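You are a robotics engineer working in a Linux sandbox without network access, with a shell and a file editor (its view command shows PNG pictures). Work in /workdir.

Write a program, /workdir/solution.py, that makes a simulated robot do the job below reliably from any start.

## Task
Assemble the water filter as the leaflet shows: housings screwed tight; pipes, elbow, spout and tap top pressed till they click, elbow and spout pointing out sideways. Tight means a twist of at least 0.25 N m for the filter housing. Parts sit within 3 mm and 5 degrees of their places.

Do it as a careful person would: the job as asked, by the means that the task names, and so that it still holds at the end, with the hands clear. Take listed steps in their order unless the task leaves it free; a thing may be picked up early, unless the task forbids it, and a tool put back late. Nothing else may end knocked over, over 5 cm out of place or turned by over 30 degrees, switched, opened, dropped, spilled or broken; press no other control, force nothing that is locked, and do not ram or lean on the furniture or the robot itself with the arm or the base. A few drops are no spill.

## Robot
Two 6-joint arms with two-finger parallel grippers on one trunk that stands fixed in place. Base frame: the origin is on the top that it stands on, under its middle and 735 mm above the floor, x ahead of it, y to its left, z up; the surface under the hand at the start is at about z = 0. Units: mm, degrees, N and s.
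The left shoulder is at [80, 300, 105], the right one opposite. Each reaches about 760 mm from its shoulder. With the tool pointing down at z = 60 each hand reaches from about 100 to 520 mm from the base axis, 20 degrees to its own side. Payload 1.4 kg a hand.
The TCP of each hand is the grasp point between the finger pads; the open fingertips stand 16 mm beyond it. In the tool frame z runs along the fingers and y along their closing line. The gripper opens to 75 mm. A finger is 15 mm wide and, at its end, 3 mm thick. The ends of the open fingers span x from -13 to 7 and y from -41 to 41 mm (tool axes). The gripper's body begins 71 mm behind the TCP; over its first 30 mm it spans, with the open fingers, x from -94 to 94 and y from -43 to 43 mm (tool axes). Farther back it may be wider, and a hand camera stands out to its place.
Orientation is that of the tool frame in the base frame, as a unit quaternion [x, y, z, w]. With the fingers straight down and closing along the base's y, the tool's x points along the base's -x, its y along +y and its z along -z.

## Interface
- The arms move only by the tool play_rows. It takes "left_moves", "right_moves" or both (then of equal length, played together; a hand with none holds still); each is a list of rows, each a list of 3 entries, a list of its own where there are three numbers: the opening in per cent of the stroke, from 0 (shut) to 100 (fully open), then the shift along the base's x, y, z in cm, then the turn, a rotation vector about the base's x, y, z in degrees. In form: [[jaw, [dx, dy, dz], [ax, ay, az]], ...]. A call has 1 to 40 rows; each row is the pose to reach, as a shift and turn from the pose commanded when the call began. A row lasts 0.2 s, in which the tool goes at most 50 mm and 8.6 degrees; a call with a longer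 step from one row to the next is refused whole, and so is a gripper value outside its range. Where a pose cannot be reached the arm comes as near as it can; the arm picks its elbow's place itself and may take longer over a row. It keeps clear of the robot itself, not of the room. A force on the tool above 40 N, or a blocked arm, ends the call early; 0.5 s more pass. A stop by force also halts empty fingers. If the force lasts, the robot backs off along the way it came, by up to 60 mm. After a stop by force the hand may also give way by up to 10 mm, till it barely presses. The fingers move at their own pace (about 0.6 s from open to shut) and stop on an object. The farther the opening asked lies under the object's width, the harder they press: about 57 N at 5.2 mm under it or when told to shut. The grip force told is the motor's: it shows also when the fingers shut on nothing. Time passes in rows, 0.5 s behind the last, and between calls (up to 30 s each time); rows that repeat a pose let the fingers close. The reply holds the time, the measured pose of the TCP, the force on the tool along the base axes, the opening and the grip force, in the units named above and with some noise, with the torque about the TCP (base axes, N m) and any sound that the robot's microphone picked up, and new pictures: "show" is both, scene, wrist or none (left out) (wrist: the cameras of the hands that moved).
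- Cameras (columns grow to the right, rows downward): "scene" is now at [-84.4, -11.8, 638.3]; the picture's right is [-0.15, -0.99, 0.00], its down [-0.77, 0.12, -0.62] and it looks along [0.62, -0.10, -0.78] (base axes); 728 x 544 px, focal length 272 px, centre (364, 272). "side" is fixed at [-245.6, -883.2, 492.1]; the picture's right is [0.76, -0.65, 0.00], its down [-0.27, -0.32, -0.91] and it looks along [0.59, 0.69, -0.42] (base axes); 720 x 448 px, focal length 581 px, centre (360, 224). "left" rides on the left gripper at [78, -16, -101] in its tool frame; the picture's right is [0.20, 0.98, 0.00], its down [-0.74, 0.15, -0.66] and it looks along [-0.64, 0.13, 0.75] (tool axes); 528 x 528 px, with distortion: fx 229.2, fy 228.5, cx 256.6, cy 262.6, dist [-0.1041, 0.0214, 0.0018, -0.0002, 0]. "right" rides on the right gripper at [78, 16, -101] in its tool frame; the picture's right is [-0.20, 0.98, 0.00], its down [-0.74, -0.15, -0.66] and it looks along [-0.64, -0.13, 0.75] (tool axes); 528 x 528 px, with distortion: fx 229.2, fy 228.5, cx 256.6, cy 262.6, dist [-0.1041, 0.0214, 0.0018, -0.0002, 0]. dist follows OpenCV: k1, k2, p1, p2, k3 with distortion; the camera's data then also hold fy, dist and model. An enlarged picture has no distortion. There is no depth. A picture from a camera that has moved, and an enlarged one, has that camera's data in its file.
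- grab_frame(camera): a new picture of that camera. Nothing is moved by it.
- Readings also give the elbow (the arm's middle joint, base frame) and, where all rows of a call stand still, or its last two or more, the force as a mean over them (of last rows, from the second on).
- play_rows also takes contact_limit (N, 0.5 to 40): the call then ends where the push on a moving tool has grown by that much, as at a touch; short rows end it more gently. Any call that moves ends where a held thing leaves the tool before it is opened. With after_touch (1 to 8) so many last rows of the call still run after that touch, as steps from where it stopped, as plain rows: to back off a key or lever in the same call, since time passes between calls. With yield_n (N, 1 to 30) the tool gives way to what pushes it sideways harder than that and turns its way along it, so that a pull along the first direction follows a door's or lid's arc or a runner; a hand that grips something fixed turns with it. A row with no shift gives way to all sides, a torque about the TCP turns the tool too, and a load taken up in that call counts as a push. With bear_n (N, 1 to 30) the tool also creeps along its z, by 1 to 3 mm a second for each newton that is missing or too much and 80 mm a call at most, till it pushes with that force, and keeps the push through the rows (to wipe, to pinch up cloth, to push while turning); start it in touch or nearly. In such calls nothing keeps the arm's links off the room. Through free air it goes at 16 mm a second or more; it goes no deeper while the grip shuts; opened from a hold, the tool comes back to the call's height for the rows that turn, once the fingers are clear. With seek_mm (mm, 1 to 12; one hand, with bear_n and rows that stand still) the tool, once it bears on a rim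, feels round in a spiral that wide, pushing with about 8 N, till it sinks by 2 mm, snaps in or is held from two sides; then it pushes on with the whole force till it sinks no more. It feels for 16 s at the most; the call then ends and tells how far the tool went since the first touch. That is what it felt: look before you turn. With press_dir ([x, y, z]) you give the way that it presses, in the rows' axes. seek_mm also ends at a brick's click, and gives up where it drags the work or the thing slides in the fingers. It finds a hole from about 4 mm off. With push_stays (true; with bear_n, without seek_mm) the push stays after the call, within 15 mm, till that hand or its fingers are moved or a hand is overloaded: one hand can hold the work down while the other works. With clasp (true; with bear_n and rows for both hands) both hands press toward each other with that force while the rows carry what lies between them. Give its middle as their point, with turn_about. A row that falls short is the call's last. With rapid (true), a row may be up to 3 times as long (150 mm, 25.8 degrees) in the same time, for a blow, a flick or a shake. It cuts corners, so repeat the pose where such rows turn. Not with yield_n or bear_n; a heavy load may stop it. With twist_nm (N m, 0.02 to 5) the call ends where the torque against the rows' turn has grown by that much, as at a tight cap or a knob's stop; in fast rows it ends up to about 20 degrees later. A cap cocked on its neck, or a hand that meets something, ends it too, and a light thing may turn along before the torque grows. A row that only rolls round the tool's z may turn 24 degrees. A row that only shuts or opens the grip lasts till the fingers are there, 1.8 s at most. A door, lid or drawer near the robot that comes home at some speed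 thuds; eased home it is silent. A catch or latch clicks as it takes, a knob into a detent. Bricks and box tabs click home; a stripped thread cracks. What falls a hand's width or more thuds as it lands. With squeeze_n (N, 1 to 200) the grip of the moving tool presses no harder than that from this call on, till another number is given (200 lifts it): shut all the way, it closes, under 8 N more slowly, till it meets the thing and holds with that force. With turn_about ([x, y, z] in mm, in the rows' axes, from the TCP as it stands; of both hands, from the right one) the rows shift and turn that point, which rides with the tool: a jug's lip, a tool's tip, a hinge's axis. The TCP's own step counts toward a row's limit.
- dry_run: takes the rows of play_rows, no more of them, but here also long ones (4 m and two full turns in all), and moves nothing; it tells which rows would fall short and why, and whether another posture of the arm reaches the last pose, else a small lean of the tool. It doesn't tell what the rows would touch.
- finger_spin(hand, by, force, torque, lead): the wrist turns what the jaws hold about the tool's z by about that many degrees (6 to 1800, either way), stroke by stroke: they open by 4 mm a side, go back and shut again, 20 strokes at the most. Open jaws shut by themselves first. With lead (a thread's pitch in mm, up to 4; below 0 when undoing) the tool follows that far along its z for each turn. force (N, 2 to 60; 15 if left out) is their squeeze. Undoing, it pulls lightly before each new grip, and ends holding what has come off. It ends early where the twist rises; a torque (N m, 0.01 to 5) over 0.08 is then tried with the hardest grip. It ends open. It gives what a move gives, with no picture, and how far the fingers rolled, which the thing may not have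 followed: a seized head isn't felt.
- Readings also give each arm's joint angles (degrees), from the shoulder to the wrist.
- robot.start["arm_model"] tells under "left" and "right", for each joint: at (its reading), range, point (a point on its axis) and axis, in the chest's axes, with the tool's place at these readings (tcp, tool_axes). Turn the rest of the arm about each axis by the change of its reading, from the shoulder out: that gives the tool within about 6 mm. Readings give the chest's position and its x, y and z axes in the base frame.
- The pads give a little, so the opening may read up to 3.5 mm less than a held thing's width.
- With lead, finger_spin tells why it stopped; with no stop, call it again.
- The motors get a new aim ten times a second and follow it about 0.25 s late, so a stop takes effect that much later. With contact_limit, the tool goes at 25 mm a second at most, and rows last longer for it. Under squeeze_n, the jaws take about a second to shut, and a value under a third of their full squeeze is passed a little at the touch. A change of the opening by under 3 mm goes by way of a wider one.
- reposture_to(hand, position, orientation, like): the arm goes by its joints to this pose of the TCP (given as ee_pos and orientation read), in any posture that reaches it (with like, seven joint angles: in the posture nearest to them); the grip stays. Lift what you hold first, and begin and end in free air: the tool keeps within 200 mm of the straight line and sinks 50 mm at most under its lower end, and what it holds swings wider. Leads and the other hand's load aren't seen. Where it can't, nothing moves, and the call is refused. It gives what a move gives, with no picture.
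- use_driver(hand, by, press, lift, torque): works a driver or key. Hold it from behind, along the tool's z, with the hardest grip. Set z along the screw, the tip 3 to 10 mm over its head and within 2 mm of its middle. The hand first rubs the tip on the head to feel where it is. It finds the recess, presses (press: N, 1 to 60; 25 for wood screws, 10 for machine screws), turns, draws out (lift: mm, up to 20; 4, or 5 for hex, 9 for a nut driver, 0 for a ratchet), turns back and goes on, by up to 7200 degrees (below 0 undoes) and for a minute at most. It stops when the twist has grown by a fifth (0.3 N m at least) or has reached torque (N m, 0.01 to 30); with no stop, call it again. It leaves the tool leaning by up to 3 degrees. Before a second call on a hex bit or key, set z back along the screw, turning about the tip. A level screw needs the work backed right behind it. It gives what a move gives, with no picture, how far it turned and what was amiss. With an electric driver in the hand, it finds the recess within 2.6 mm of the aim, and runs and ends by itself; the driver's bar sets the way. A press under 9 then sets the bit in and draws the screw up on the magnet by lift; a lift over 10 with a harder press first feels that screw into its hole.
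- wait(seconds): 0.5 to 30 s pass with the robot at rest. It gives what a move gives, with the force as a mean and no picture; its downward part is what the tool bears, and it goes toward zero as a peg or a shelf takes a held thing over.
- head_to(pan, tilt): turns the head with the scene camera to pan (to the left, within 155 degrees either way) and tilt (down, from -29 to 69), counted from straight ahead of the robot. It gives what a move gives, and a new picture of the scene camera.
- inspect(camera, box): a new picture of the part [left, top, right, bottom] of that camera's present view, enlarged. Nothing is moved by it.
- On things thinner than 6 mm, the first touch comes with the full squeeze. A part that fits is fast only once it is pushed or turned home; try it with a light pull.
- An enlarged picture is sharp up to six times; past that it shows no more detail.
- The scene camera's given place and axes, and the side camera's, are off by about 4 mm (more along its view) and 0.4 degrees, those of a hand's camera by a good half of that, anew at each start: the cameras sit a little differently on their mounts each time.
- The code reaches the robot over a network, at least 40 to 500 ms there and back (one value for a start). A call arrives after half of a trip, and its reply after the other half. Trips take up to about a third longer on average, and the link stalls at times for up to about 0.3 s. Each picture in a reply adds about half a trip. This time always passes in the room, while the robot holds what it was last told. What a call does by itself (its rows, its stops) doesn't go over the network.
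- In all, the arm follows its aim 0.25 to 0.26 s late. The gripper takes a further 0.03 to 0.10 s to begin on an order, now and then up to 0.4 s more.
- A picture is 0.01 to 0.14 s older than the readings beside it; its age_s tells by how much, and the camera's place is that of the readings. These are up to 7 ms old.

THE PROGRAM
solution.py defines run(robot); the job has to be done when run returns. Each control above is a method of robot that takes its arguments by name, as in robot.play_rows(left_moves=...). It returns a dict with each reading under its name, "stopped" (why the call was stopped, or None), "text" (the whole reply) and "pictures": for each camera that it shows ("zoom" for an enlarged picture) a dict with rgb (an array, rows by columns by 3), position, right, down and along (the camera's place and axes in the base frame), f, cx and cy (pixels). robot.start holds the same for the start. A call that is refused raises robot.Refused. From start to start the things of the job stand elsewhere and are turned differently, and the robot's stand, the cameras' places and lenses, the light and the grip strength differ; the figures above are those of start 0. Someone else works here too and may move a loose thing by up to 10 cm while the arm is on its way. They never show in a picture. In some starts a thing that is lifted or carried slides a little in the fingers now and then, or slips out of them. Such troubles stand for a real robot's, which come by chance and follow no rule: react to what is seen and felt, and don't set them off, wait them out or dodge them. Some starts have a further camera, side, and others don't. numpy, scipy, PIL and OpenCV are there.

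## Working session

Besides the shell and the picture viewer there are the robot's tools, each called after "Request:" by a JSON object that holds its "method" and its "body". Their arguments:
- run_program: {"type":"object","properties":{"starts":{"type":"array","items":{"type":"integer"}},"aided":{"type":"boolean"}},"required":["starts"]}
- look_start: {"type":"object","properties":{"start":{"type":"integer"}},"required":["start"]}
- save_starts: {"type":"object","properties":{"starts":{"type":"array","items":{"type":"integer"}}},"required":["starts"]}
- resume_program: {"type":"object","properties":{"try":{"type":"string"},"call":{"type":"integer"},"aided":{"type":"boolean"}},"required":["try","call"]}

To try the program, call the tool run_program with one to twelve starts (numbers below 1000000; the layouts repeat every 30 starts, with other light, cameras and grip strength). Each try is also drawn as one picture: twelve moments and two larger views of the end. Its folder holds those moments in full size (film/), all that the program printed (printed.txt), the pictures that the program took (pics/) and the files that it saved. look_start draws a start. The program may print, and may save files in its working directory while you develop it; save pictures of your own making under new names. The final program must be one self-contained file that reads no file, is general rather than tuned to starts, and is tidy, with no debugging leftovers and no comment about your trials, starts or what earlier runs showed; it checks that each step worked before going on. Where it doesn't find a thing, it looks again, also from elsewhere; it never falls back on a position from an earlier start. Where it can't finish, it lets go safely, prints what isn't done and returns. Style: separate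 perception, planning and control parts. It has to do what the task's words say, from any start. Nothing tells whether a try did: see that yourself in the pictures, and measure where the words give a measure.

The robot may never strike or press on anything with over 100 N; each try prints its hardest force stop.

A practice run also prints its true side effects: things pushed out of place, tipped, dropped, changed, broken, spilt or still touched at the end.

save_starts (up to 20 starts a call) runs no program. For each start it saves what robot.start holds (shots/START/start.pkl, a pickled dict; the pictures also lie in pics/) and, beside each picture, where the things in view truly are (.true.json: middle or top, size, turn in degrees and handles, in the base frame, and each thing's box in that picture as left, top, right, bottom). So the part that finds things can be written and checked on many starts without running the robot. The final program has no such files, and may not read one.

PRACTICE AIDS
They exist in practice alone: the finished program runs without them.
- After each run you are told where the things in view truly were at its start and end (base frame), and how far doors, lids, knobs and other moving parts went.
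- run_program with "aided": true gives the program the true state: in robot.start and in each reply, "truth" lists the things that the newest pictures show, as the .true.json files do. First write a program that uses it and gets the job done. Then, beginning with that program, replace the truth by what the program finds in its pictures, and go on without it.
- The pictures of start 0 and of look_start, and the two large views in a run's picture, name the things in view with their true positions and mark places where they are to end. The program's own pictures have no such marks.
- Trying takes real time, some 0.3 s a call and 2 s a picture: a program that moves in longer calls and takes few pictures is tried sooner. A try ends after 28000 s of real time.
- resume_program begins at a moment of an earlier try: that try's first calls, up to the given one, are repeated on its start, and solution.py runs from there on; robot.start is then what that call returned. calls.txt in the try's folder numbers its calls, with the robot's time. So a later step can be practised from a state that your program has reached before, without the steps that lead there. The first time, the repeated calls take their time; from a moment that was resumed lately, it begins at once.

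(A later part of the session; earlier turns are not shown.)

```bash
cd /workdir; cat src/s60_grasps.py
```

```text
from s50_calibration import *  #DEV

# ======================================================================================
# PLANNING, GRASPS: how a part can be held, and by which route it gets to its place.
# Costs are pure numbers; putting a part down and taking it anew costs REGRASP.
# ======================================================================================

NEVER = 1e3
REGRASP = 7.0
PLAY = 13.0
LIFT = 38.0
SPINS = 24
PARKED = np.array([0.0, -28.0, 68.0, 50.0, 0.0, 0.0]) * DEG
# The fingertips may brush the table: plans take their spheres to be this much higher over it than they are.
BRUSH = 2.8 * FINGERTIPS


def opening_for(width):
    return np.minimum(width + PLAY, FULL_OPENING)


def pinches(kind):
    """Tool poses (part frame) that put a grip line between the pads, with the widths, the lengths held,
    and a cost where only the pads' corner holds it, or only their end holds the heavy spout."""
    small = kind.shape.reach < 40
    angles = np.arange(0, 360, 7.5 if small else 15.0) * DEG
    for a, b, half, closing in kind.grips:
        a, b = (np.array([0.0, 0.0, p]) if np.isscalar(p) else np.array(p, float) for p in (a, b))
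        axis, length = unit(b - a), norm(b - a)
        if closing is not None:
            closings = [closing, -closing]
        elif kind.is_round:
            closings = [EY]
        else:
            closings = turn(2, np.arange(0, 360, 15 if kind is PIPE else 30) * DEG)[:, :3, 0] @ frame_along(axis).T
        stops = [length / 2] if length < 15 else np.linspace(5.0, length - 5.0, 2 + int(length / 32))
        depths = (14.5, 12.0, 8.0) if length < 15 else (11.0, 7.0, 3.0) if kind is SPOUT else (12.0, 4.0)
        pads = [(max(-4.0, (FINGER_FRONT + finger_back(z)) / 2), z) for z in depths]
        pads += [(3.8, 13.6), (-6.2, 13.6)] * (kind in (RING, TRIM))
        line = a + np.arange(0.25, length, 0.5)[:, None] * axis
        for y, stop, (pad_x, pad_z) in itertools.product(closings, stops, pads):
            z = -np.outer(np.cos(angles), axis) + np.outer(np.sin(angles), np.cross(y, axis))
            T = pose(np.stack([np.cross(y, z), np.tile(y, (len(z), 1)), z], -1), a + stop * axis) @ shift(x=-pad_x, z=-pad_z)
            x, _, deep = np.moveaxis(apply(inverse(T), line), -1, 0)
            held = ((np.abs(deep) < FINGER_TIP - 0.8) & (x < FINGER_FRONT - 1.2) & (x > finger_back(deep) + 1.2)).sum(1) / 2
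            count, weak = (held > 1.4).sum(), abs(pad_x + 1.2) > 4.5 or (kind is SPOUT and pad_z > 10.0)
            yield T[held > 1.4], np.full(count, 2.0 * half), held[held > 1.4], np.full(count, 1.5 * weak)


class Grasps:
    """Ways to hold a part: T (tool in the part's frame), width, cost, and how far the hand backs off to be clear."""

    def __init__(self, T, width, cost, back):
        self.T, self.width, self.cost, self.back = T, width, cost, back

    def __len__(self):
        return len(self.T)

    def subset(self, keep):
        return Grasps(self.T[keep], self.width[keep], self.cost[keep], self.back[keep])

    def plus(self, T, width, back):
        return Grasps(np.r_[self.T, [T]], np.r_[self.width, width], np.r_[self.cost, 0.0], np.r_[self.back, back])


def fouls_fingers(kind, grasps):
    """Whether the fingers would meet something that sticks out of the part before they shut on it."""
    x, y, z = np.moveaxis(apply(inverse(grasps.T), kind.shape.skin), -1, 0)
    between_fingers = (z < FINGER_TIP - 0.5) & (z > -42.0) & (x < FINGER_FRONT - 0.5) & (x > finger_back(z) + 0.5)
    return (between_fingers & (np.abs(y) > grasps.width[:, None] / 2 + 0.8)).any(1)


def hidden_outlet_cost(hand, grasps):
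    """The hand's camera can tell where the elbow points only if it sees the outlet."""
    outlet, seen = ELBOW.shape.skin[ELBOW.shape.skin[:, 0] > 18.0], []
    for T, width in zip(inverse(grasps.T), grasps.width):
        screens = finger_screens(round(width)) + [ELBOW.body.subset(slice(2)).moved(T)]
        seen.append(1.0 - np.any([screen.hide(apply(T, outlet), CAMERA_AT[hand]) for screen in screens], 0).mean())
    return 3.5 * ramp(np.array(seen), 0.5, 0.1)


@functools.lru_cache(maxsize=None)
def grasps_of(kind, hand):
    T, width, held, extra = (np.concatenate(v) for v in zip(*pinches(kind)))
    body = Obstacles([kind.body])
    lever = norm(np.cross(T[:, :3, 1], apply(T, np.array([0.0, 0.0, 8.0])) - kind.shape.skin.mean(0)))
    grasps = Grasps(T, width, 14.0 / (held + 2.0) + lever / (20.0 + 2.0 * held) + 8.0 / width + extra, np.full(len(T), NEVER))

    def gaps(some, opening, back):
        points = apply(some.T @ shift(z=-back), hand_points(hand, opening))
        return body.gaps(points, HAND[:, 3] + (HAND[:, 2] < -30) * HAND[:, 5]).min(1)

    # Held from its top, the spout has its hook right before the camera.
    seeing = (kind is not SPOUT) | (body.gaps(apply(T, CAMERA_AT[hand]), far=60.0) > 45.0) & (T[:, 2, 2] > -0.8)
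    grasps = grasps.subset(seeing & (gaps(grasps, grasps.width, 0.0) > -1.0))
    grasps = grasps.subset(~fouls_fingers(kind, grasps))
    if kind is ELBOW:
        grasps.cost += hidden_outlet_cost(hand, grasps)
    for back in np.arange(0.0, 100.0, 9.0):
        todo = np.nonzero(grasps.back == NEVER)[0]
        some = grasps.subset(todo)
        gap = gaps(some, opening_for(some.width), back)
        grasps.back[todo] = np.where(gap < 3.0, np.inf, np.where((gap > 13.0) & (back > 20.0), back, NEVER))
    return grasps.subset(grasps.back < NEVER)


def reach_cost(margin):
    """From the room that the joints have left."""
    return np.where(margin > 2.5 * DEG, 2.5 * ramp(margin, 14 * DEG, 2.5 * DEG) ** 2, NEVER)


class Surroundings:
    """What one arm, and the part that it holds, must keep clear of. slack eases the margins, in mm and in degrees.
    more: further solids. other_joints: how the other arm stands."""

    def __init__(self, world, arms, hand, without=(), slack=0.0, more=(), other_joints=PARKED):
        self.hand, self.arm, self.world, self.slack = hand, arms[hand].kinematics(), world, np.array([slack, min(slack, 3.0)])
        neighbour = arm_solid(other(hand), other_joints)
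        self.all = Obstacles(world.obstacles(without).solids + [neighbour, *more])
        self.body = Obstacles(s.grown(-4.0) if isinstance(s, Rods) else s for s in ROBOT_SOLIDS + [neighbour])
        self.floors, self.things = Obstacles(world.floors), Obstacles(s for s in self.all.solids if s not in world.floors)
        self.strays = Obstacles(world.fixed + [part.solid() for part in world.loose() if part not in without])
        self.tall = Obstacles(part.solid() for part in world.standing(without)
                              if part.kind is HOUSING or (part.kind in CARTRIDGES and part.place is None))

    def eased(self, millimetres, degrees):
        twin = copy.copy(self)
        twin.slack = self.slack + (millimetres, degrees)
        return twin

    def solve(self, tools):
        q, margin = self.arm.solve(tools)
        return q, margin + self.slack[1] * DEG

    def shunned_cost(self, tools):
        cost = np.zeros(len(tools))
        for T in self.world.shunned:
            alike = np.einsum("nij,ij->n", tools[:, :3, :3], T[:3, :3]) > 1.0 + 2.0 * math.cos(25 * DEG)
            cost += 5.0 * (alike & (norm(tools[:, :3, 3] - T[:3, 3]) < 25.0))
        return cost

    def hand_gaps(self, tools, opening):
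        points, radii = apply(tools, hand_points(self.hand, opening)), HAND[:, 3] + HAND[:, 5]
        gaps = np.minimum(self.things.gaps(points, radii), self.floors.gaps(points + BRUSH[:, None] * EZ, radii))
        return np.minimum(gaps, self.body.gaps(points, HAND[:, 3] + SELF_MARGINS)).min(-1) + self.slack[0]

    def above_floor(self, tool, opening):
        """A pose of the tool, raised if need be till the hand no more than touches the table, and whether it was."""
        gap = self.floors.gaps(apply(tool, hand_points(self.hand, opening)), HAND[:, 3]).min()
        return lifted(tool, np.clip(-0.5 - gap, 0.0, 8.0) * EZ), gap < 1.0

    def arm_gaps(self, q):
        """The room round the arm, and between the hand and the arm's own upper link."""
        frames = self.arm.frames(q)
        points = arm_points(frames)
        gaps = np.minimum(self.all.gaps(points, ARM[:, 4]), self.body.gaps(points, ARM[:, 4] + 15.0)).min(-1)
        own = apply(inverse(frames[1]) @ frames[6], hand_points(self.hand, 50.0)[HAND_SAMPLE])
        return np.minimum(gaps, UPPER_ARM.gaps(own, (HAND[:, 3] + SELF_MARGINS)[HAND_SAMPLE]).min(-1)) + 2.0 * self.slack[0]

    def load_gaps(self, q, points):
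        """The room between the points of a carried part and the arm's own upper link."""
        return UPPER_ARM.gaps(apply(inverse(self.arm.frames(q)[1]), points), 16.0).min(-1) + 2.0 * self.slack[0]

    def blind_cost(self, tools, points):
        """For tall things that stand between the hand's camera and points."""
        eyes = apply(tools, CAMERA_AT[self.hand])
        sight = eyes[:, None] + np.linspace(0.0, 0.85, 8)[:, None] * (points - eyes)[:, None]
        return 4.0 * ramp(self.tall.gaps(sight).min(-1), 14.0, -4.0)


UPPER_ARM = Obstacles([Rods.of([rod(-25, 264, 28, ANY)])])


class Options:
    """The ways in which one hand can take or leave a part at one station. A candidate is a grasp with a pose of
    the part. Its cost is hopeful until it has been checked against the surroundings.
    rise: the way out of the station. leeway: how far above the station the part may be let go."""

    def __init__(self, around, kind, grasps, station, poses, ids, extra=0.0, rise=LIFT * EZ, seated=False, leeway=0.0):
        self.around, self.kind, self.grasps, self.station, self.rise, self.seated = around, kind, grasps, station, rise, seated
        tools = station @ poses @ grasps.T[ids]
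        q, margin = around.solve(tools)
        stretch = ramp(norm(tools[:, :2, 3] - ARM_FOOT[around.hand][:2]), 380.0, 700.0)
        cost = reach_cost(margin) + extra + 2.0 * stretch + around.shunned_cost(tools)
        self.kept = np.nonzero(cost < NEVER)[0]
        self.poses, self.ids, self.q, self.cost = poses, ids[self.kept], q[self.kept].astype(np.float32), cost[self.kept]
        self.checked, self.leeway = np.zeros(len(self.ids), bool), leeway

    def part_pose(self, k):
        return self.station @ self.poses[self.kept[k]]

    def tool(self, k):
        return self.part_pose(k) @ self.grasps.T[self.ids[k]]

    def by_grasp(self):
        costs = np.full(len(self.grasps), NEVER, np.float32)
        np.minimum.at(costs, self.ids, self.cost)
        return costs

    def best_for(self, grasp):
        return int(np.where(self.ids == grasp, self.cost, np.inf).argmin())

    def check(self, other_costs, count=60):
        """Checks the most promising candidates: the hand open on its way in, and shut while it raises the part."""
        total = np.where(self.checked, np.inf, self.cost + other_costs[self.ids])
        some = np.argsort(total)[:count]
        some = some[~self.checked[some]]
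        self.checked[some] = True
        around, tools, grasps = self.around, self.tool(some), self.grasps.subset(self.ids[some])
        rises = self.rise * np.linspace(0.0, 1.0, 2 + int(norm(self.rise) / 30))[1:, None]
        keys = np.stack([lifted(tools, self.leeway * EZ) @ shift(z=-grasps.back * share) for share in (0.0, 0.4, 1.0)]
                        + [lifted(tools, rise) for rise in rises])
        q, margin = around.solve(keys)
        margin = np.where(np.abs(q - q[0]).max((0, 2)) < 70 * DEG, margin, 0.0)
        self.cost[some] += np.maximum(reach_cost(margin[[2, -1]].min(0) + 1.0 * DEG) - reach_cost(margin[0]), 0.0)
        fine = self.cost[some] < NEVER
        some, keys, q, width = some[fine], keys[:, fine], q[:, fine], grasps.width[fine]
        shut = np.r_[keys[:1], keys[3:]]
        gaps = np.minimum(around.hand_gaps(keys[:3], opening_for(width)).min(0), around.hand_gaps(shut, width).min(0))
        gaps = np.minimum(gaps, around.arm_gaps(q[[0, 2, -1]]).min(0) - 5.0)
        hulls = apply(self.part_pose(some), self.kind.hull) + np.r_[np.zeros((1, 3)), rises[:1] / 2, rises][:, None, None]
        gaps = np.minimum(gaps, around.load_gaps(q[[0, -1]], hulls[[0, -1]]).min(0))
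        carried = (around.strays if self.seated else around.all).gaps(hulls, far=5.0)
        scraped = (np.minimum(carried[0], 0.0) - carried[1:]).max((0, 2)) > 2.0
        self.cost[some] += np.where((gaps < -0.5) | scraped, NEVER, 2.5 * ramp(gaps, 5.0, -0.5) ** 2)
        self.cost[some] += around.blind_cost(keys[0], self.part_pose(some)[:, :3, 3])


def every_way(kind, grasps, spins=SPINS):
    """All pairs of a grasp and a move that leaves the part looking the same."""
    equals = kind.equals(spins)
    return np.repeat(equals, len(grasps), 0), np.tile(np.arange(len(grasps)), len(equals))


def floor_gaps(hand, tools, width):
    """How far the open hand stays above z = 0."""
    heights = (hand_points(hand, opening_for(width)) @ tools[:, 2, :3, None])[..., 0] + tools[:, 2, 3:]
    return (heights + BRUSH - HAND[:, 3] - HAND[:, 5]).min(1)


def set_on_floor(kind, T):
    return lifted(T, -apply(T, kind.corners)[..., 2].min(-1)[..., None] * EZ)


@functools.lru_cache(maxsize=None)
def resting_poses(kind):
    return [set_on_floor(kind, rest @ pose(position=-kind.shape.middle)) for rest in kind.rests]


def floor_ways(kind, hand, grasps, rest, leaving):
    """The ways to take a part that rests on z = 0, or to leave it there; it may then be let go leaning
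    by half the angle that would tip it over. Returns the part's poses, the grasps and extra costs."""
    equals, ids = every_way(kind, grasps, 12 if abs(rest[2, 2]) < 0.9 else SPINS)
    poses = rest @ equals
    tools = poses @ grasps.T[ids]
    likely = (tools[:, 2, 2] < -0.1) & (np.abs(tools[:, 2, 1]) < 0.55)
    poses, ids, tools = poses[likely], ids[likely], tools[likely]
    extra = np.where(floor_gaps(hand, tools, grasps.width[ids]) > 0.0, 0.0, NEVER)
    skin = apply(rest, kind.shape.skin)
    feet, heading = skin[skin[:, 2] < 1.2] - skin.mean(0), unit(tools[:, :3, 2] * (1, 1, 0) + 1e-9 * EX)
    tipping = np.arctan2((feet @ -heading.T).max(0), skin[:, 2].mean())
    for lean in np.array([5.0, 11.0, 18.0, 26.0, 34.0]) * DEG if leaving else ():
        some = np.nonzero((extra == NEVER) & (lean < 0.55 * tipping))[0]
        if len(some):
            tilts = pose(Rotation.from_rotvec(np.cross(heading[some], -EZ) * lean).as_matrix())
            leaning = set_on_floor(kind, tilts @ poses[some])
            fine = floor_gaps(hand, leaning @ grasps.T[ids[some]], grasps.width[ids[some]]) > 1.0
            poses[some[fine]], extra[some[fine]] = leaning[fine], 0.5 + 3.0 * lean / tipping[some[fine]]
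    fine = extra < NEVER
    return poses[fine], ids[fine], extra[fine]


def free_spots(world, radius, without):
    """Level places with room round them, spread over the reach of both arms."""
    x, y = np.meshgrid(np.arange(130.0, 520.0, 15.0), world.board[1, 3] + np.arange(-570.0, 571.0, 15.0))
    cells = np.stack([x.ravel(), y.ravel(), np.zeros(x.size)], 1)
    cells[:, 2] = world.floor(cells)
    level = (world.floor(cells[:, None] + radius * circle(np.eye(3), 12)) == cells[:, 2:]).all(1)
    cells = cells[level & (np.abs(cells[:, 1] - world.board[1, 3]) < TABLE_HALF_WIDTH - radius - 30.0)]
    things = Obstacles(solid for solid in world.obstacles(without).solids if solid not in world.floors)
    room = things.gaps(cells + 6.0 * EZ, radius, far=45.0)
    headroom = things.gaps(cells + 110.0 * EZ, far=130.0)
    spots = []
    for aim in ((330, 0), (210, 0), (430, 0), (320, 140), (320, -140), (340, 320), (340, -320), (260, 480), (260, -480)):
        score = np.where(room > 8.0, room + 0.4 * headroom, -NEVER) - 0.5 * norm(cells[:, :2] - aim)
        if len(score) and score.max() > -40.0 and all(norm(cells[score.argmax()] - spot) > 45.0 for spot in spots):
            spots.append(cells[score.argmax()])
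    return spots


def seating_cost(hand, kind, tools, place):
    """Seating is easier where the camera looks down on the place, but past a long part, and the hand pushes straight."""
    camera, axis = apply(tools, CAMERA_AT[hand]) - place[:3, 3], place[:3, 2]
    level = np.interp(unit(camera) @ axis, (0.05, 0.25, 0.55), (6.0, 2.0, 0.0))
    steep = 4.5 * ramp(norm(np.cross(camera, axis)), 65.0, 25.0) * (kind.shape.reach > 45.0)
    return level + steep + (1.0 + tools[:, :3, 2] @ axis) * (3.0 if kind.finish == "click" else 1.0)


def overhang_cost(hand, kind, grasps, slack):
    """Fingertips that reach down beside a pin would land on the rim of its hole."""
    tips = apply(grasps.T, hand_points(hand, grasps.width)[:, FINGERTIPS])[..., 2] - HAND[FINGERTIPS, 3]
    room = tips.min(1) + kind.leeway - kind.entry
    return np.where(room > 1.0 - 0.7 * slack, 1.5 * ramp(room, 4.0, 1.0), NEVER) * kind.pinned


class Leg:
    """One carry: a hand takes the part by a grasp and leaves it at a station."""

    def __init__(self, grasp, take, leave, cost, final):
        self.hand, self.cost, self.final, self.slack = leave.around.hand, cost, final, leave.around.slack[0]
        self.T, self.width, self.back = leave.grasps.T[grasp], leave.grasps.width[grasp], leave.grasps.back[grasp]
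        k = leave.best_for(grasp)
        self.target, self.rise, self.seated = leave.part_pose(k), leave.rise, leave.seated
        if take is not None:
            self.source, self.lift = take.part_pose(take.best_for(grasp)), take.rise


class Router:
    """Finds the cheapest route for a part: straight to its place, or by way of stops at which it is taken anew.
    Without a place, any stop is the goal. holding: (hand, grasp, width, back) if the part is in a hand."""

    def __init__(self, world, arms, part, place, holding=None, ignoring=(), favour=None, slack=0.0):
        self.world, self.part, self.kind, self.place = world, part, part.kind, place
        self.around = {hand: Surroundings(world, arms, hand, [part, *ignoring], slack) for hand in HANDS}
        self.grasps = {hand: grasps_of(part.kind, hand) for hand in HANDS}
        self.first, self.last, self.stops, self.start = {}, {}, [], {}
        if holding:
            self.grasps[holding[0]] = self.grasps[holding[0]].plus(*holding[1:])
        for hand, grasps in self.grasps.items():
            self.start[hand] = np.full(len(grasps), NEVER, np.float32)
            if holding:
                self.start[hand][-1] = 0.0 if hand == holding[0] else NEVER
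            else:
                self.first[hand] = self.first_options(hand, favour)
            if place is not None:
                self.last[hand] = self.seat_options(hand, place)

    def first_options(self, hand, favour):
        """favour: (hand, joints) from which the part has already been looked at."""
        kind, grasps, T = self.kind, self.grasps[hand], self.part.T
        poses, ids = every_way(kind, grasps)
        likely = (T[2, :3] @ (poses[:, :3, :3] @ grasps.T[ids, :3, 2:3]))[:, 0] < 0.3
        socketed = T[2, 2] > 0.9 and (self.world.base_solids()[0].distance(T[None, :3, 3])[0] < 12.0
                                      or self.world.socket_under(self.part) is not None)
        options = Options(self.around[hand].eased(1.0, 0.0), kind, grasps, T, poses[likely], ids[likely], seated=socketed,
                          rise=max(LIFT, socketed * kind.hover) * EZ)
        if favour:
            options.cost += 2.5 * (ramp(np.abs(options.q - favour[1]).max(1), 0.15, 0.7) if hand == favour[0] else 1.0)
        return options

    def seat_options(self, hand, place):
        kind, grasps, around = self.kind, self.grasps[hand], self.around[hand]
        poses, ids = every_way(kind, grasps)
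        extra = seating_cost(hand, kind, place @ poses @ grasps.T[ids], place) + overhang_cost(hand, kind, grasps, around.slack[0])[ids]
        return Options(around, kind, grasps, place, poses, ids, extra, kind.hover * place[:3, 2], True, kind.leeway)

    def add_stops(self):
        """A stop is (options for leaving, options for taking), each for both hands."""
        kind, world, without = self.kind, self.world, [self.part] * (self.place is not None)
        spots = free_spots(world, min(kind.shape.reach + 6.0, 56.0), without)
        things = Obstacles(solid for solid in world.obstacles(without).solids if solid not in world.floors)
        arounds = [self.around, {hand: around.eased(0.0, -4.0) for hand, around in self.around.items()}]
        for rest, shaky in zip(resting_poses(kind), kind.shaky):
            ways = [{hand: floor_ways(kind, hand, self.grasps[hand], rest, leaving) for hand in HANDS} for leaving in (1, 0)]
            yaws = [0.0] if kind.is_round and abs(rest[2, 2]) > 0.9 else np.arange(12) * 30 * DEG
            for spot, yaw in itertools.product(spots, yaws):
                station = pose(position=spot) @ turn(2, yaw)
                hull = apply(station @ rest, kind.hull)
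                if things.gaps(hull).min() < 12.0 or np.ptp(world.floor(hull)) or not world.on_table(hull, 30.0).all():
                    continue
                self.stops.append([{hand: Options(around[hand], kind, self.grasps[hand], station, *way[hand])
                                    for hand in HANDS} for way, around in zip(ways, arounds)])
                for options in self.stops[-1][0].values():
                    options.cost += shaky
        for socket in world.sockets(kind) if self.place is not None else []:
            # Only the spout is stood loose in its own place, and nowhere else.
            own = norm(socket[:3, 3] - self.place[:3, 3]) < 15.0
            if own == (kind is SPOUT) and set(world.intruders(kind, socket)) <= {self.part}:
                for yaw in [0.0] if kind is PIPE else np.arange(12) * 30 * DEG:
                    options = {hand: self.seat_options(hand, socket @ turn(2, yaw)) for hand in HANDS}
                    self.stops.append([options, options])

    def search(self, rounds):
        """The first leg of the cheapest route, checking only what the cheapest routes so far rely on."""
        tables = {(way, hand): np.array([stop[way][hand].by_grasp() for stop in self.stops]).reshape(-1, len(grasps))
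                  for way in (0, 1) for hand, grasps in self.grasps.items()}
        for _ in range(rounds):
            legs, cost = self.cheapest(tables)
            if cost >= NEVER:
                return None
            sound = True
            for hand, grasp, take, leave, before, after in legs:
                for (options, stop), way, rest in ((take, 1, after), (leave, 0, before)):
                    if options is not None and not options.checked[options.best_for(grasp)]:
                        options.check(rest)
                        sound = False
                        if stop is not None:
                            tables[way, hand][stop] = options.by_grasp()
                            tables[1 - way, hand][stop] = self.stops[stop][1 - way][hand].by_grasp()
            if sound:
                _, grasp, take, leave, _, _ = legs[0]
                return Leg(grasp, take[0], leave[0], cost, leave[1] is None)
        return None

    def cheapest(self, tables):
        """Dynamic programming backward from the place, over up to three stops."""
        last = {hand: self.last[hand].by_grasp() if self.last else np.full(len(self.grasps[hand]), NEVER) for hand in HANDS}
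        holding, lying = [last], []
        for _ in range(3 if self.stops else 0):
            takes = [(tables[1, hand] + self.grasps[hand].cost + holding[-1][hand]).min(1) for hand in HANDS]
            lying.append(REGRASP + np.min(takes, 0) * bool(self.last))
            holding.append({hand: np.minimum(last[hand], (tables[0, hand] + lying[-1][:, None]).min(0)) for hand in HANDS})
        takes = {hand: (self.first[hand].by_grasp() if self.first else self.start[hand]) + self.grasps[hand].cost for hand in HANDS}
        source, legs, cost = {hand: (self.first.get(hand), None) for hand in HANDS}, [], None
        while True:
            ahead = holding.pop()
            hand = min(HANDS, key=lambda h: (takes[h] + ahead[h]).min())
            grasp = int((takes[hand] + ahead[hand]).argmin())
            cost = float(takes[hand][grasp] + ahead[hand][grasp]) if cost is None else cost
            after = ahead[hand] + self.grasps[hand].cost
            if cost >= NEVER or last[hand][grasp] <= ahead[hand][grasp]:
                return legs + [(hand, grasp, source[hand], (self.last.get(hand), None), takes[hand], after)], cost
            stop = int((tables[0, hand][:, grasp] + lying.pop()).argmin())
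            legs.append((hand, grasp, source[hand], (self.stops[stop][0][hand], stop), takes[hand], after))
            if not self.last:
                return legs, cost
            takes = {h: tables[1, h][stop] + self.grasps[h].cost for h in HANDS}
            source = {h: (self.stops[stop][1][h], stop) for h in HANDS}

    def can_take(self):
        """Whether any grasp reaches the part where it lies."""
        for hand, options in self.first.items():
            while not options.checked.all() and not (options.cost[options.checked] < NEVER).any():
                options.check(self.grasps[hand].cost, 250)
        return any((options.cost[options.checked] < NEVER).any() for options in self.first.values())

    def set_down_anyhow(self, hand):
        """A leg that lets the held part go as low over a free spot as it can, in whatever attitude."""
        kind, grasps, steps = self.kind, self.grasps[hand], np.arange(12) * 30 * DEG
        tools = turn(2, steps)[:, None, None] @ turn(1, math.pi - steps[:6] / 2)[:, None] @ turn(2, steps)
        poses = set_on_floor(kind, tools.reshape(-1, 4, 4) @ inverse(grasps.T[-1]))
        poses[:, :2, 3] -= apply(poses, kind.shape.middle)[:, :2]
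        poses[:, 2, 3] += 2.0 + np.maximum(4.0 - floor_gaps(hand, poses @ grasps.T[-1], np.full(len(poses), grasps.width[-1])), 0.0)
        falls, legs = 0.2 * apply(poses, kind.shape.middle)[:, 2], []
        for spot in free_spots(self.world, kind.shape.reach + 6.0, []):
            options = Options(self.around[hand], kind, grasps, pose(position=spot), poses, np.full(len(poses), -1), falls)
            options.check(np.zeros(len(grasps)), len(poses))
            if (options.cost < NEVER).any():
                legs.append(Leg(-1, None, options, options.cost.min(), False))
        return min(legs, key=lambda leg: leg.cost, default=None)

    def best(self):
        if self.first and not self.can_take():
            return None
        direct = self.search(120) if self.last else None
        if direct is not None and direct.cost < REGRASP + 6.0:
            return direct
        self.add_stops()
        return self.search(250) or direct


class Stroke:
    """The best way to turn a housing clockwise in one grip: the hand, and its poses in the housing's frame."""

    STEP = 7.5 * DEG

    def __init__(self, world, arms, part):
        self.cost, count = NEVER, round(2 * math.pi / self.STEP)
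        spins = turn(2, -np.arange(count) * self.STEP)
        for hand in HANDS:
            around, grasps = Surroundings(world, arms, hand, [part]), grasps_of(part.kind, hand)
            grasps = grasps.subset((grasps.T[:, 2, 2] < -0.2) & (grasps.T[:, 2, 3] > 80.0))
            for T, width, back in zip(grasps.T, grasps.width, grasps.back):
                tools = part.T @ spins @ T
                q, margin = around.arm.solve(tools)
                free, shunned = margin > 4.0 * DEG, around.shunned_cost(tools)
                if free.any():
                    gaps = np.minimum(around.hand_gaps(tools[free], FULL_OPENING), around.arm_gaps(q[free]) - 5.0)
                    free[free] = gaps > 0.5
                for first, length in runs(free & (np.abs(np.roll(q, -1, 0) - q).max(1) < 3.0 * self.STEP), 22):
                    some = (first + np.arange(length)) % count
                    cost = 40.0 / length + 2.0 * (1.0 + T[2, 2]) + np.mean(reach_cost(margin[some])) + shunned[some].max()
                    ways_out = tools[some[[0, length // 2, -1]]] @ shift(z=-back)
                    if (cost < self.cost and around.arm.solve(ways_out[0])[1] > 0.5 * DEG
                            and around.hand_gaps(ways_out, FULL_OPENING).min() > 0.0):
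                        self.hand, self.cost, self.width, self.back = hand, cost, width, back
                        self.T, self.angle = spins[first] @ T, (length - 1) * self.STEP


def recentred(frame, start, end):
    """A frame shifted most of the way toward the upright axis about which the tool has turned."""
    move = inverse(frame) @ end @ inverse(start) @ frame
    turning = np.eye(2) - move[:2, :2]
    centre = np.linalg.solve(turning.T @ turning + 0.8 * np.eye(2), turning.T @ apply(move, 100.0 * EZ)[:2])
    return frame @ shift(*np.clip(centre, -4.0, 4.0))


def runs(mask, longest):
    """The stretches of a cyclic mask, as first index and length, cut to a longest length."""
    twice = np.r_[mask, mask, False]
    lengths = [min(longest, int(twice[first:].argmin())) for first in range(len(mask))]
    return [(first, length) for first, length in enumerate(lengths) if length > 3]


def blockers(world, arms, part, place, slack):
    """The loose parts, nearest first, without which a part would have a route."""
    spots = [part.middle] + ([] if place is None else [place[:3, 3]])
    distance = lambda other: min(other.solid().distance(np.array(spots)))
    near = sorted((other for other in world.loose() if other is not part and distance(other) < 220.0), key=distance)
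    has_route = lambda gone: gone and Router(world, arms, part, place, ignoring=gone, slack=slack).best() is not None
    if not has_route(near):
        return []
    for other in near[::-1]:
        fewer = [kept for kept in near if kept is not other]
        near = fewer if has_route(fewer) else near
    return near
```

```bash
cd /workdir; cat src/s65_paths.py src/s70_arm.py
```

```text
from s60_grasps import *  #DEV

# ======================================================================================
# PLANNING, PATHS: moves through free air, and postures from which the hand's camera sees well.
# ======================================================================================

CRUISING_HEIGHT = 150.0


class Pathfinder:
    """Paths for one arm. load: points (tool frame) of what it carries."""

    def __init__(self, around, opening, load, random):
        self.around, self.arm, self.random = around, around.arm, random
        self.points = np.r_[hand_points(around.hand, opening), load]
        self.radii = np.r_[HAND[:, 3] + HAND[:, 5], np.ones(len(load))]

    def room(self, q):
        """For postures: the room round the arm, the hand and its load, and the height of their lowest point."""
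        tools = self.arm.tool(q)
        points = apply(tools, self.points)
        gaps = np.minimum(self.around.all.gaps(points, self.radii).min(-1), self.around.arm_gaps(q))
        gaps = np.minimum(gaps, self.around.body.gaps(points[..., :len(HAND), :], HAND[:, 3] + SELF_MARGINS).min(-1))
        if len(self.points) > len(HAND):
            gaps = np.minimum(gaps, self.around.load_gaps(q, points[..., len(HAND):, :]))
        solved, margin = self.arm.solve(tools)
        steady = (margin > -1.5 * DEG) & (np.abs(solved - q).max(-1) < 1e-3)
        return np.where(steady, gaps, -NEVER), (points[..., 2] - self.radii).min(-1)

    def edge_cost(self, a, b, least):
        """Seconds for a straight move of the joints, more where it passes close to things or sweeps low."""
        if not np.abs(a - b).max():
            return 0.0
        rough = apply(self.arm.tool(np.linspace(a, b, 5)), self.points[::9])
        length = norm(np.diff(rough, axis=0)).sum(0).max()
        q = np.linspace(a, b, 3 + int(length / 14))
        gaps, lowest = self.room(q)
        if gaps.min() < least:
            return NEVER
        sweep = norm(np.diff(self.arm.tool(q)[:, :2, 3], axis=0))
        low = ramp(lowest[1:], CRUISING_HEIGHT, CRUISING_HEIGHT - 60.0) @ sweep
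        return 0.4 + max(length / 230.0, np.abs(a - b).max() / 0.7) + low / 90.0 + length / 12.0 * np.mean(ramp(gaps, 22.0, 0.0) ** 2)

    def escapes(self, q, least):
        """Postures over a given one, with the costs of the moves to them: raised by the shoulder, or else by a shift."""
        raised = q + np.array([(0, 0), (-6, 0), (-14, 0), (-24, 0), (-16, 10), (-34, 14)]) @ np.eye(6)[1:3] * DEG
        free = lambda postures: [(cost, p) for p in postures if (cost := self.edge_cost(q, p, least)) < NEVER]
        found = free(raised)
        if len(found) < 4:
            shifts = np.r_[np.outer((35.0, 80.0, 130.0), EZ), 50.0 * circle(np.eye(3), 6) + 50.0 * EZ]
            found += free(self.arm.solve(lifted(self.arm.tool(q), shifts))[0])
        return found

    def path(self, start, goal):
        """Joint waypoints after the start, or None."""
        least = min(2.0, self.room(np.array([start, goal]))[0].min() - 1.0)
        direct = self.edge_cost(start, goal, least)
        if direct < 1.0 + max(np.abs(start - goal).max() / 0.6, norm(difference(*self.arm.tool(np.array([start, goal])))[:3]) / 180):
            return [goal]
        ups, downs = self.escapes(start, least), self.escapes(goal, least)
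        best = (direct, [goal])
        for (up, a), (down, b) in sorted(itertools.product(ups, downs), key=lambda pair: pair[0][0] + pair[1][0]):
            if up + down + np.abs(a - b).max() / 0.7 < best[0]:
                best = min(best, (up + self.edge_cost(a, b, least) + down, [a, b, goal]), key=lambda entry: entry[0])
        for _ in range(60 if best[0] >= NEVER and ups and downs else 0):
            (up, a), (down, b) = (side[self.random.integers(len(side))] for side in (ups, downs))
            via = (a + b + PARKED * self.random.uniform(0, 1)) / 2 + self.random.normal(size=6) * 0.3
            via = via.clip(JOINT_LOW + 0.1, JOINT_HIGH - 0.1)
            cost = up + down + self.edge_cost(a, via, least)
            if cost < best[0]:
                best = min(best, (cost + self.edge_cost(via, b, least), [a, via, b, goal]), key=lambda entry: entry[0])
        return best[1] if best[0] < NEVER else None

    def viewpoints(self, point, distances, screens, lowest=35.0):
        """Free postures from which the camera has a point in plain view, and the camera's places."""
        count, random, hand = 2500, self.random, self.around.hand
        height, heading = np.arcsin(random.uniform(math.sin(lowest * DEG), 1.0, count)), random.uniform(0, 2 * math.pi, count)
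        away = np.c_[np.cos(height) * np.cos(heading), np.cos(height) * np.sin(heading), np.sin(height)]
        eyes = point + away * random.uniform(*distances, (count, 1))
        sight = frame_along(unit((-0.3, -0.004 * CAMERA_SIDE[hand], 1.0)))
        facing = turn(2, heading) @ turn(1, -math.pi / 2 - height) @ turn(2, random.uniform(0, 2 * math.pi, count))
        tools = pose(facing[:, :3, :3] @ sight.T, eyes) @ pose(position=-CAMERA_AT[hand])
        q, margin = self.arm.solve(tools)
        some = np.nonzero(margin > 7 * DEG)[0][:150]
        some = some[self.room(q[some])[0] > 20.0]
        some = [k for k in some if not any(screen.hide(point[None] + 30.0 * away[k], eyes[k])[0] for screen in screens)]
        return q[some], eyes[some]


def hidden_cost(kind, T, eye, screens):
    """From 0 to 1, for how much of a part's lower end is hidden from a camera, and of its tip if it has to point a way."""
    seen = ~np.any([screen.hide(apply(T, kind.hull), eye) for screen in screens], 0)
    cost = ramp(np.average(seen, weights=1.0 / (kind.hull[:, 2] + 15.0)), 0.8, 0.25)
    tip = kind.hull[:, 0] > 0.6 * kind.hull[:, 0].max()
    return cost + 0.6 * ramp(seen[tip].mean(), 0.8, 0.2) * (kind in POINTERS)


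class Survey:
    """Which spots of the table still need a look from a hand. Those hidden from the head count most;
    a thorough survey takes in all the others too."""

    def __init__(self, world, head, thorough):
        x, y = np.meshgrid(np.arange(60.0, 680.0, 22.0), world.board[1, 3] + np.arange(-605.0, 606.0, 22.0))
        cells = np.stack([x.ravel(), y.ravel(), np.zeros(x.size)], 1)
        cells[:, 2] = np.where(world.over_base(cells), world.base[2, 3], world.floor(cells)) + 12.0
        self.cells = cells[world.on_table(cells) & (world.obstacles().gaps(cells) > 6.0)]
        self.world, self.on_base, self.least = world, thorough, 1.5 if thorough else 5.0
        hidden = head.hidden(self.cells, world.screens() + world.fittings)
        self.need = np.where(hidden, 1.0, 0.12 * thorough)
        self.near = norm(self.cells[:, None] - self.cells) < 110.0

    def worth_while(self):
        return (self.near @ self.need).max() > self.least

    def next_aim(self):
        around = self.near[(self.near @ self.need).argmax()]
        aim = np.average(self.cells[around], 0, self.need[around])
        self.need[around] *= 0.6
        return aim

    def best_eyes(self, aim, eyes):
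        """The numbers of the camera's places, those first from which least is hidden."""
        around, screens = norm(self.cells - aim) < 140.0, self.world.screens() + self.world.fittings
        hidden = [np.any([screen.hide(self.cells[around], eye) for screen in screens], 0) for eye in eyes]
        return np.argsort([row @ self.need[around] for row in hidden])

    def seen(self, view):
        clear = view.inside(view.project(self.cells), 30) & ~view.hidden(self.cells, self.world.screens() + self.world.fittings)
        self.need[clear] *= 0.1
from s65_paths import *  #DEV
from devlog import log, show, now, checkpoint, restore, Tap  #DEV

# ======================================================================================
# CONTROL, ONE ARM: rows for the robot, with the joints' friction and sag allowed for.
# ======================================================================================

JOINT_STIFFNESS = np.array([80.0, 80.0, 80.0, 10.0, 10.0, 10.0])
FRICTION_BAND = np.array([0.35, 0.62, 0.75, 0.5, 0.5, 0.42]) * DEG


class Trouble(Exception):
    """A step did not go as planned."""


class Stopped(Trouble):
    """The robot ended a move early."""


def row_load(a, b):
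    """The share of a row's longest step that lies between two tool poses."""
    step = difference(a, b)
    return max(norm(step[:3]) / 47.0, norm(step[3:]) / (8.1 * DEG))


class Arm:
    """q is what the joints read, aim what their motors were last told; both follow the robot's replies.
    payload: the weight of what the hand holds."""

    def __init__(self, robot, hand, calibration):
        self.robot, self.hand, self.calibration = robot, hand, calibration
        self.opening, self.heard, self.payload = FULL_OPENING, [], 0.0
        self.note(robot.start)
        self.aim, self.signs, self.in_step = self.q, np.ones(6), True
        self.forget_play()

    def forget_play(self):
        """For each joint, the aim leads the reading by sag + sign * band; both are learnt on the way."""
        self.play_model = np.c_[np.zeros(6), FRICTION_BAND]
        self.play_spread = np.tile(np.diag([0.3 * DEG, 0.15 * DEG]) ** 2, (6, 1, 1))
        self.learnt_at = self.q

    def note(self, reply):
        self.q = solve_joints(self.hand, pose_from_reading(reply, self.hand))[0]
        self.lead_per_newton = self.strain(np.r_[EZ, 0, 0, 0], apply(forward(self.hand, self.q), 20.0 * EZ), self.q)
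        self.width, self.time = reply[self.hand + "_width"], reply["time"]
        self.heard += re.findall(r"[a-z]+", str(reply.get("heard", "")))
        self.reply = reply  #DEV

    @property
    def posture(self):
        return self.q, (self.aim - self.q) / DEG

    @property
    def tool(self):
        return self.calibration.tool(self.hand, self.posture)

    @property
    def camera_frame(self):
        return self.tool @ self.calibration.mount(self.hand)

    @property
    def eye(self):
        return apply(self.tool, CAMERA_AT[self.hand])

    def clicked(self):
        """Whether a catch has been heard to take, and not to come undone since."""
        return [sound for sound in self.heard if sound in ("snap", "click", "pop")][-1:] in (["snap"], ["click"])

    def kinematics(self):
        return self.calibration.kinematics(self.hand)

    def lead(self, signs):
        return self.play_model[:, 0] + signs * self.play_model[:, 1] + self.payload * self.lead_per_newton

    def joints_for(self, tool, signs=0.0):
        return self.calibration.joints_for(self.hand, tool, self.lead(signs) / DEG)

    def synchronise(self, q=None):
        """Makes the commanded pose known again by commanding it outright, or else does so after the next move."""
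        self.aim = self.q if q is None else q
        T = forward(self.hand, self.aim)
        try:
            self.note(self.robot.reposture_to(hand=self.hand, position=T[:3, 3].tolist(),
                                              orientation=Rotation.from_matrix(T[:3, :3]).as_quat().tolist()))
            self.in_step = True
        except self.robot.Refused:
            self.in_step = False

    def play(self, aims, opening=None, **options):
        """Plays joint aims as rows, with further rows put in where a step is too long.
        The fingers open at once, but narrow only in the last rows."""
        before, rows = self.opening, [self.aim]
        self.opening = before if opening is None else float(np.clip(opening, 0.0, FULL_OPENING))
        for aim in np.clip(aims, JOINT_LOW - 1.3 * DEG, JOINT_HIGH + 1.3 * DEG):
            count = math.ceil(row_load(forward(self.hand, rows[-1]), forward(self.hand, aim)) * 1.02) or 1
            rows += list(np.linspace(rows[-1], aim, count + 1)[1:])
        rows = rows[1:]
        while rows:
            steps = [difference(T, forward(self.hand, self.aim)) for T in forward(self.hand, np.array(rows[:40]))]
            steps = list(itertools.takewhile(lambda step: norm(step[3:]) < 160 * DEG, steps))
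            jaws = [max(self.opening, before * (len(rows) - k > 3)) * 100.0 / FULL_OPENING for k in range(len(steps))]
            moves = [[jaw, (step[:3] / 10).tolist(), (step[3:] / DEG).tolist()] for jaw, step in zip(jaws, steps)]
            reply = self.robot.play_rows(**{self.hand + "_moves": moves}, **options)
            self.note(reply)
            self.aim, rows = rows[len(steps) - 1], rows[len(steps):]
            if reply["stopped"]:
                self.synchronise()
                raise Stopped(f"the {self.hand} arm was stopped: {reply['stopped']}")
            if "out of reach" in reply["text"]:
                self.synchronise()
                raise Trouble(f"the {self.hand} arm fell short of a pose")

    def travel(self, waypoints, opening=None):
        """Straight moves of the joints through free air, eased at every corner."""
        corners = [self.aim] + [q for q, before in zip(waypoints, [self.q] + list(waypoints)) if np.abs(q - before).max() > 1e-4]
        if len(corners) < 2:
            return
        last = corners[-1] - (corners[-2] if len(corners) > 2 else self.q)
        self.signs = np.where(np.abs(last) > 0.3 * DEG, np.sign(last), self.signs)
        corners[-1] = corners[-1] + self.lead(self.signs * ramp(np.abs(last), 0.1 * DEG, 0.5 * DEG))
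        aims = []
        for a, b in zip(corners, corners[1:]):
            poses = forward(self.hand, np.linspace(a, b, 13))
            loads = np.cumsum([0.0] + [max(row_load(*pair), np.abs(b - a).max() / (144 * DEG), 1e-6) for pair in zip(poses, poses[1:])])
            count = math.ceil(loads[-1] + 1.3)
            speeds = np.minimum(1.0, np.minimum(0.5 + 0.5 * np.arange(count), 0.25 + 0.45 * np.arange(count)[::-1]))
            shares = np.interp(np.cumsum(speeds) / speeds.sum() * loads[-1], loads, np.linspace(0.0, 1.0, 13))
            aims += list(a + shares[:, None] * (b - a))
        self.play(aims, opening)
        if not self.in_step:
            self.synchronise(self.aim)

    def slide(self, goal, speed=60.0, opening=None):
        """Moves the tool on a straight line to a true pose."""
        start = self.tool
        count = max(2, math.ceil(row_load(start, goal) * 235.0 / speed))
        line = np.array([self.joints_for(between(start, goal, share)) for share in np.arange(count + 1) / count])
        travel = line[-1] - line[0]
        moving = np.abs(travel) > 0.25 * DEG
        self.signs = np.where(moving, np.sign(travel), self.signs)
        line = line[1:] + self.joints_for(goal, self.signs) - line[-1]
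        self.play(line + np.where(moving, self.lead(self.signs), self.aim - self.q), opening)

    def glide(self, goal, run_up, free=True):
        """Comes exactly to a true pose from the one that lies off it by the vector run_up. Every joint ends by
        moving one way, against its friction, whose lead is known. free: nothing is in the way, so that the
        error tells about the joints. Returns what is left of the error."""
        travel = self.joints_for(goal) - self.joints_for(lifted(goal, run_up))
        signs = np.where(np.abs(travel) > 0.15 * DEG, np.sign(travel), self.signs)
        end = self.joints_for(goal, signs)
        spare = signs * np.maximum(0.45 * DEG - signs * travel, 0.0)
        start = end - travel - spare
        behind = signs * (start - self.q) > -0.1 * DEG
        aims = [start + self.lead(np.where(behind, signs, -signs))] * (1 if behind.all() else 3)
        left = np.linspace(1.0, 0.0, 6 + int(norm(run_up) / 9))[1:, None]
        line = np.array([self.joints_for(lifted(goal, run_up * share ** 1.6), signs) for share in left[:, 0]])
        self.play(aims + list(line - spare * left ** 2.5 + self.lead(signs)))
        self.signs = signs
        miss = difference(self.tool, goal)
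        log("   glide", miss[:3], "dq", (self.q - end) * signs / DEG)  #DEV
        if free:
            self.learn_play()
        return miss

    def home_in(self, goal, run_up, free):
        """Glides to just short of a pose, which teaches it the joints' sag there, and then to the pose."""
        way = unit(run_up)
        self.glide(lifted(goal, 7.0 * way), run_up - 7.0 * way)
        return self.glide(goal, 10.0 * way, free)

    def learn_play(self):
        """Learns from where the joints have come to rest. If that is far off, the command itself has drifted."""
        self.play_spread[:, 0, 0] += (0.04 * DEG) ** 2 + (0.4 * DEG * min(norm(self.q - self.learnt_at), 1.0)) ** 2
        causes, surprise = np.c_[np.ones(6), self.signs], self.aim - self.q - self.lead(self.signs)
        pull = np.einsum("jab,jb->ja", self.play_spread, causes)
        variance = np.sum(pull * causes, 1) + (0.06 * DEG) ** 2
        self.play_model += pull * (surprise / variance)[:, None]
        self.play_spread -= pull[:, :, None] * pull[:, None] / variance[:, None, None]
        self.learnt_at = self.q
        if (np.abs(surprise) > 0.6 * DEG + 2.0 * np.sqrt(variance)).any() or np.abs(self.play_model[:, 0]).max() > 1.1 * DEG:
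            log("   drift", surprise / DEG, self.play_model[:, 0] / DEG)  #DEV
            self.synchronise()
            self.forget_play()

    def signs_along(self, travel):
        """Which way each joint's friction works during a motion of the joints; 0 for those that hardly move."""
        return np.clip(travel / (0.12 * np.abs(travel).max() + 1e-9), -1.0, 1.0)

    def strain(self, load, point, q):
        """The lead of the aims that makes the motors put a force and a torque on a point."""
        return joint_effects(self.hand, q, point).T @ (load * (1e-3, 1e-3, 1e-3, 1.0, 1.0, 1.0)) / JOINT_STIFFNESS

    def bear(self, load, point, step, rows=3):
        """Leans on the work with a force and a torque, and follows it by a small step if it gives way.
        Returns by how much the point shifted and turned."""
        before, travel = self.tool, np.linalg.solve(joint_effects(self.hand, self.q, point), step)
        aim = self.q + travel + self.lead(self.signs_along(travel)) + self.strain(load, point, self.q)
        self.play(np.linspace(self.aim, aim, rows + 1)[1:])
        return difference(self.tool @ inverse(before) @ pose(position=point), pose(position=point))

    def relax(self):
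        """Takes the push off the work."""
        calm = self.q + self.lead(0.0)
        self.play([(self.aim + calm) / 2, calm])

    def grip(self, opening, **options):
        self.play([self.aim] * 2, opening, **options)

    def follow(self, tools, **options):
        """Moves the tool through true poses, one a row, with the friction of each joint allowed for."""
        line = np.array([self.joints_for(tool) for tool in tools])
        signs = np.array([self.signs_along(step) for step in np.gradient(line, axis=0)])
        self.signs = np.where(np.abs(signs[-1]) > 0.5, np.sign(signs[-1]), self.signs)
        self.play([q + self.lead(s) for q, s in zip(line, signs)], **options)
```

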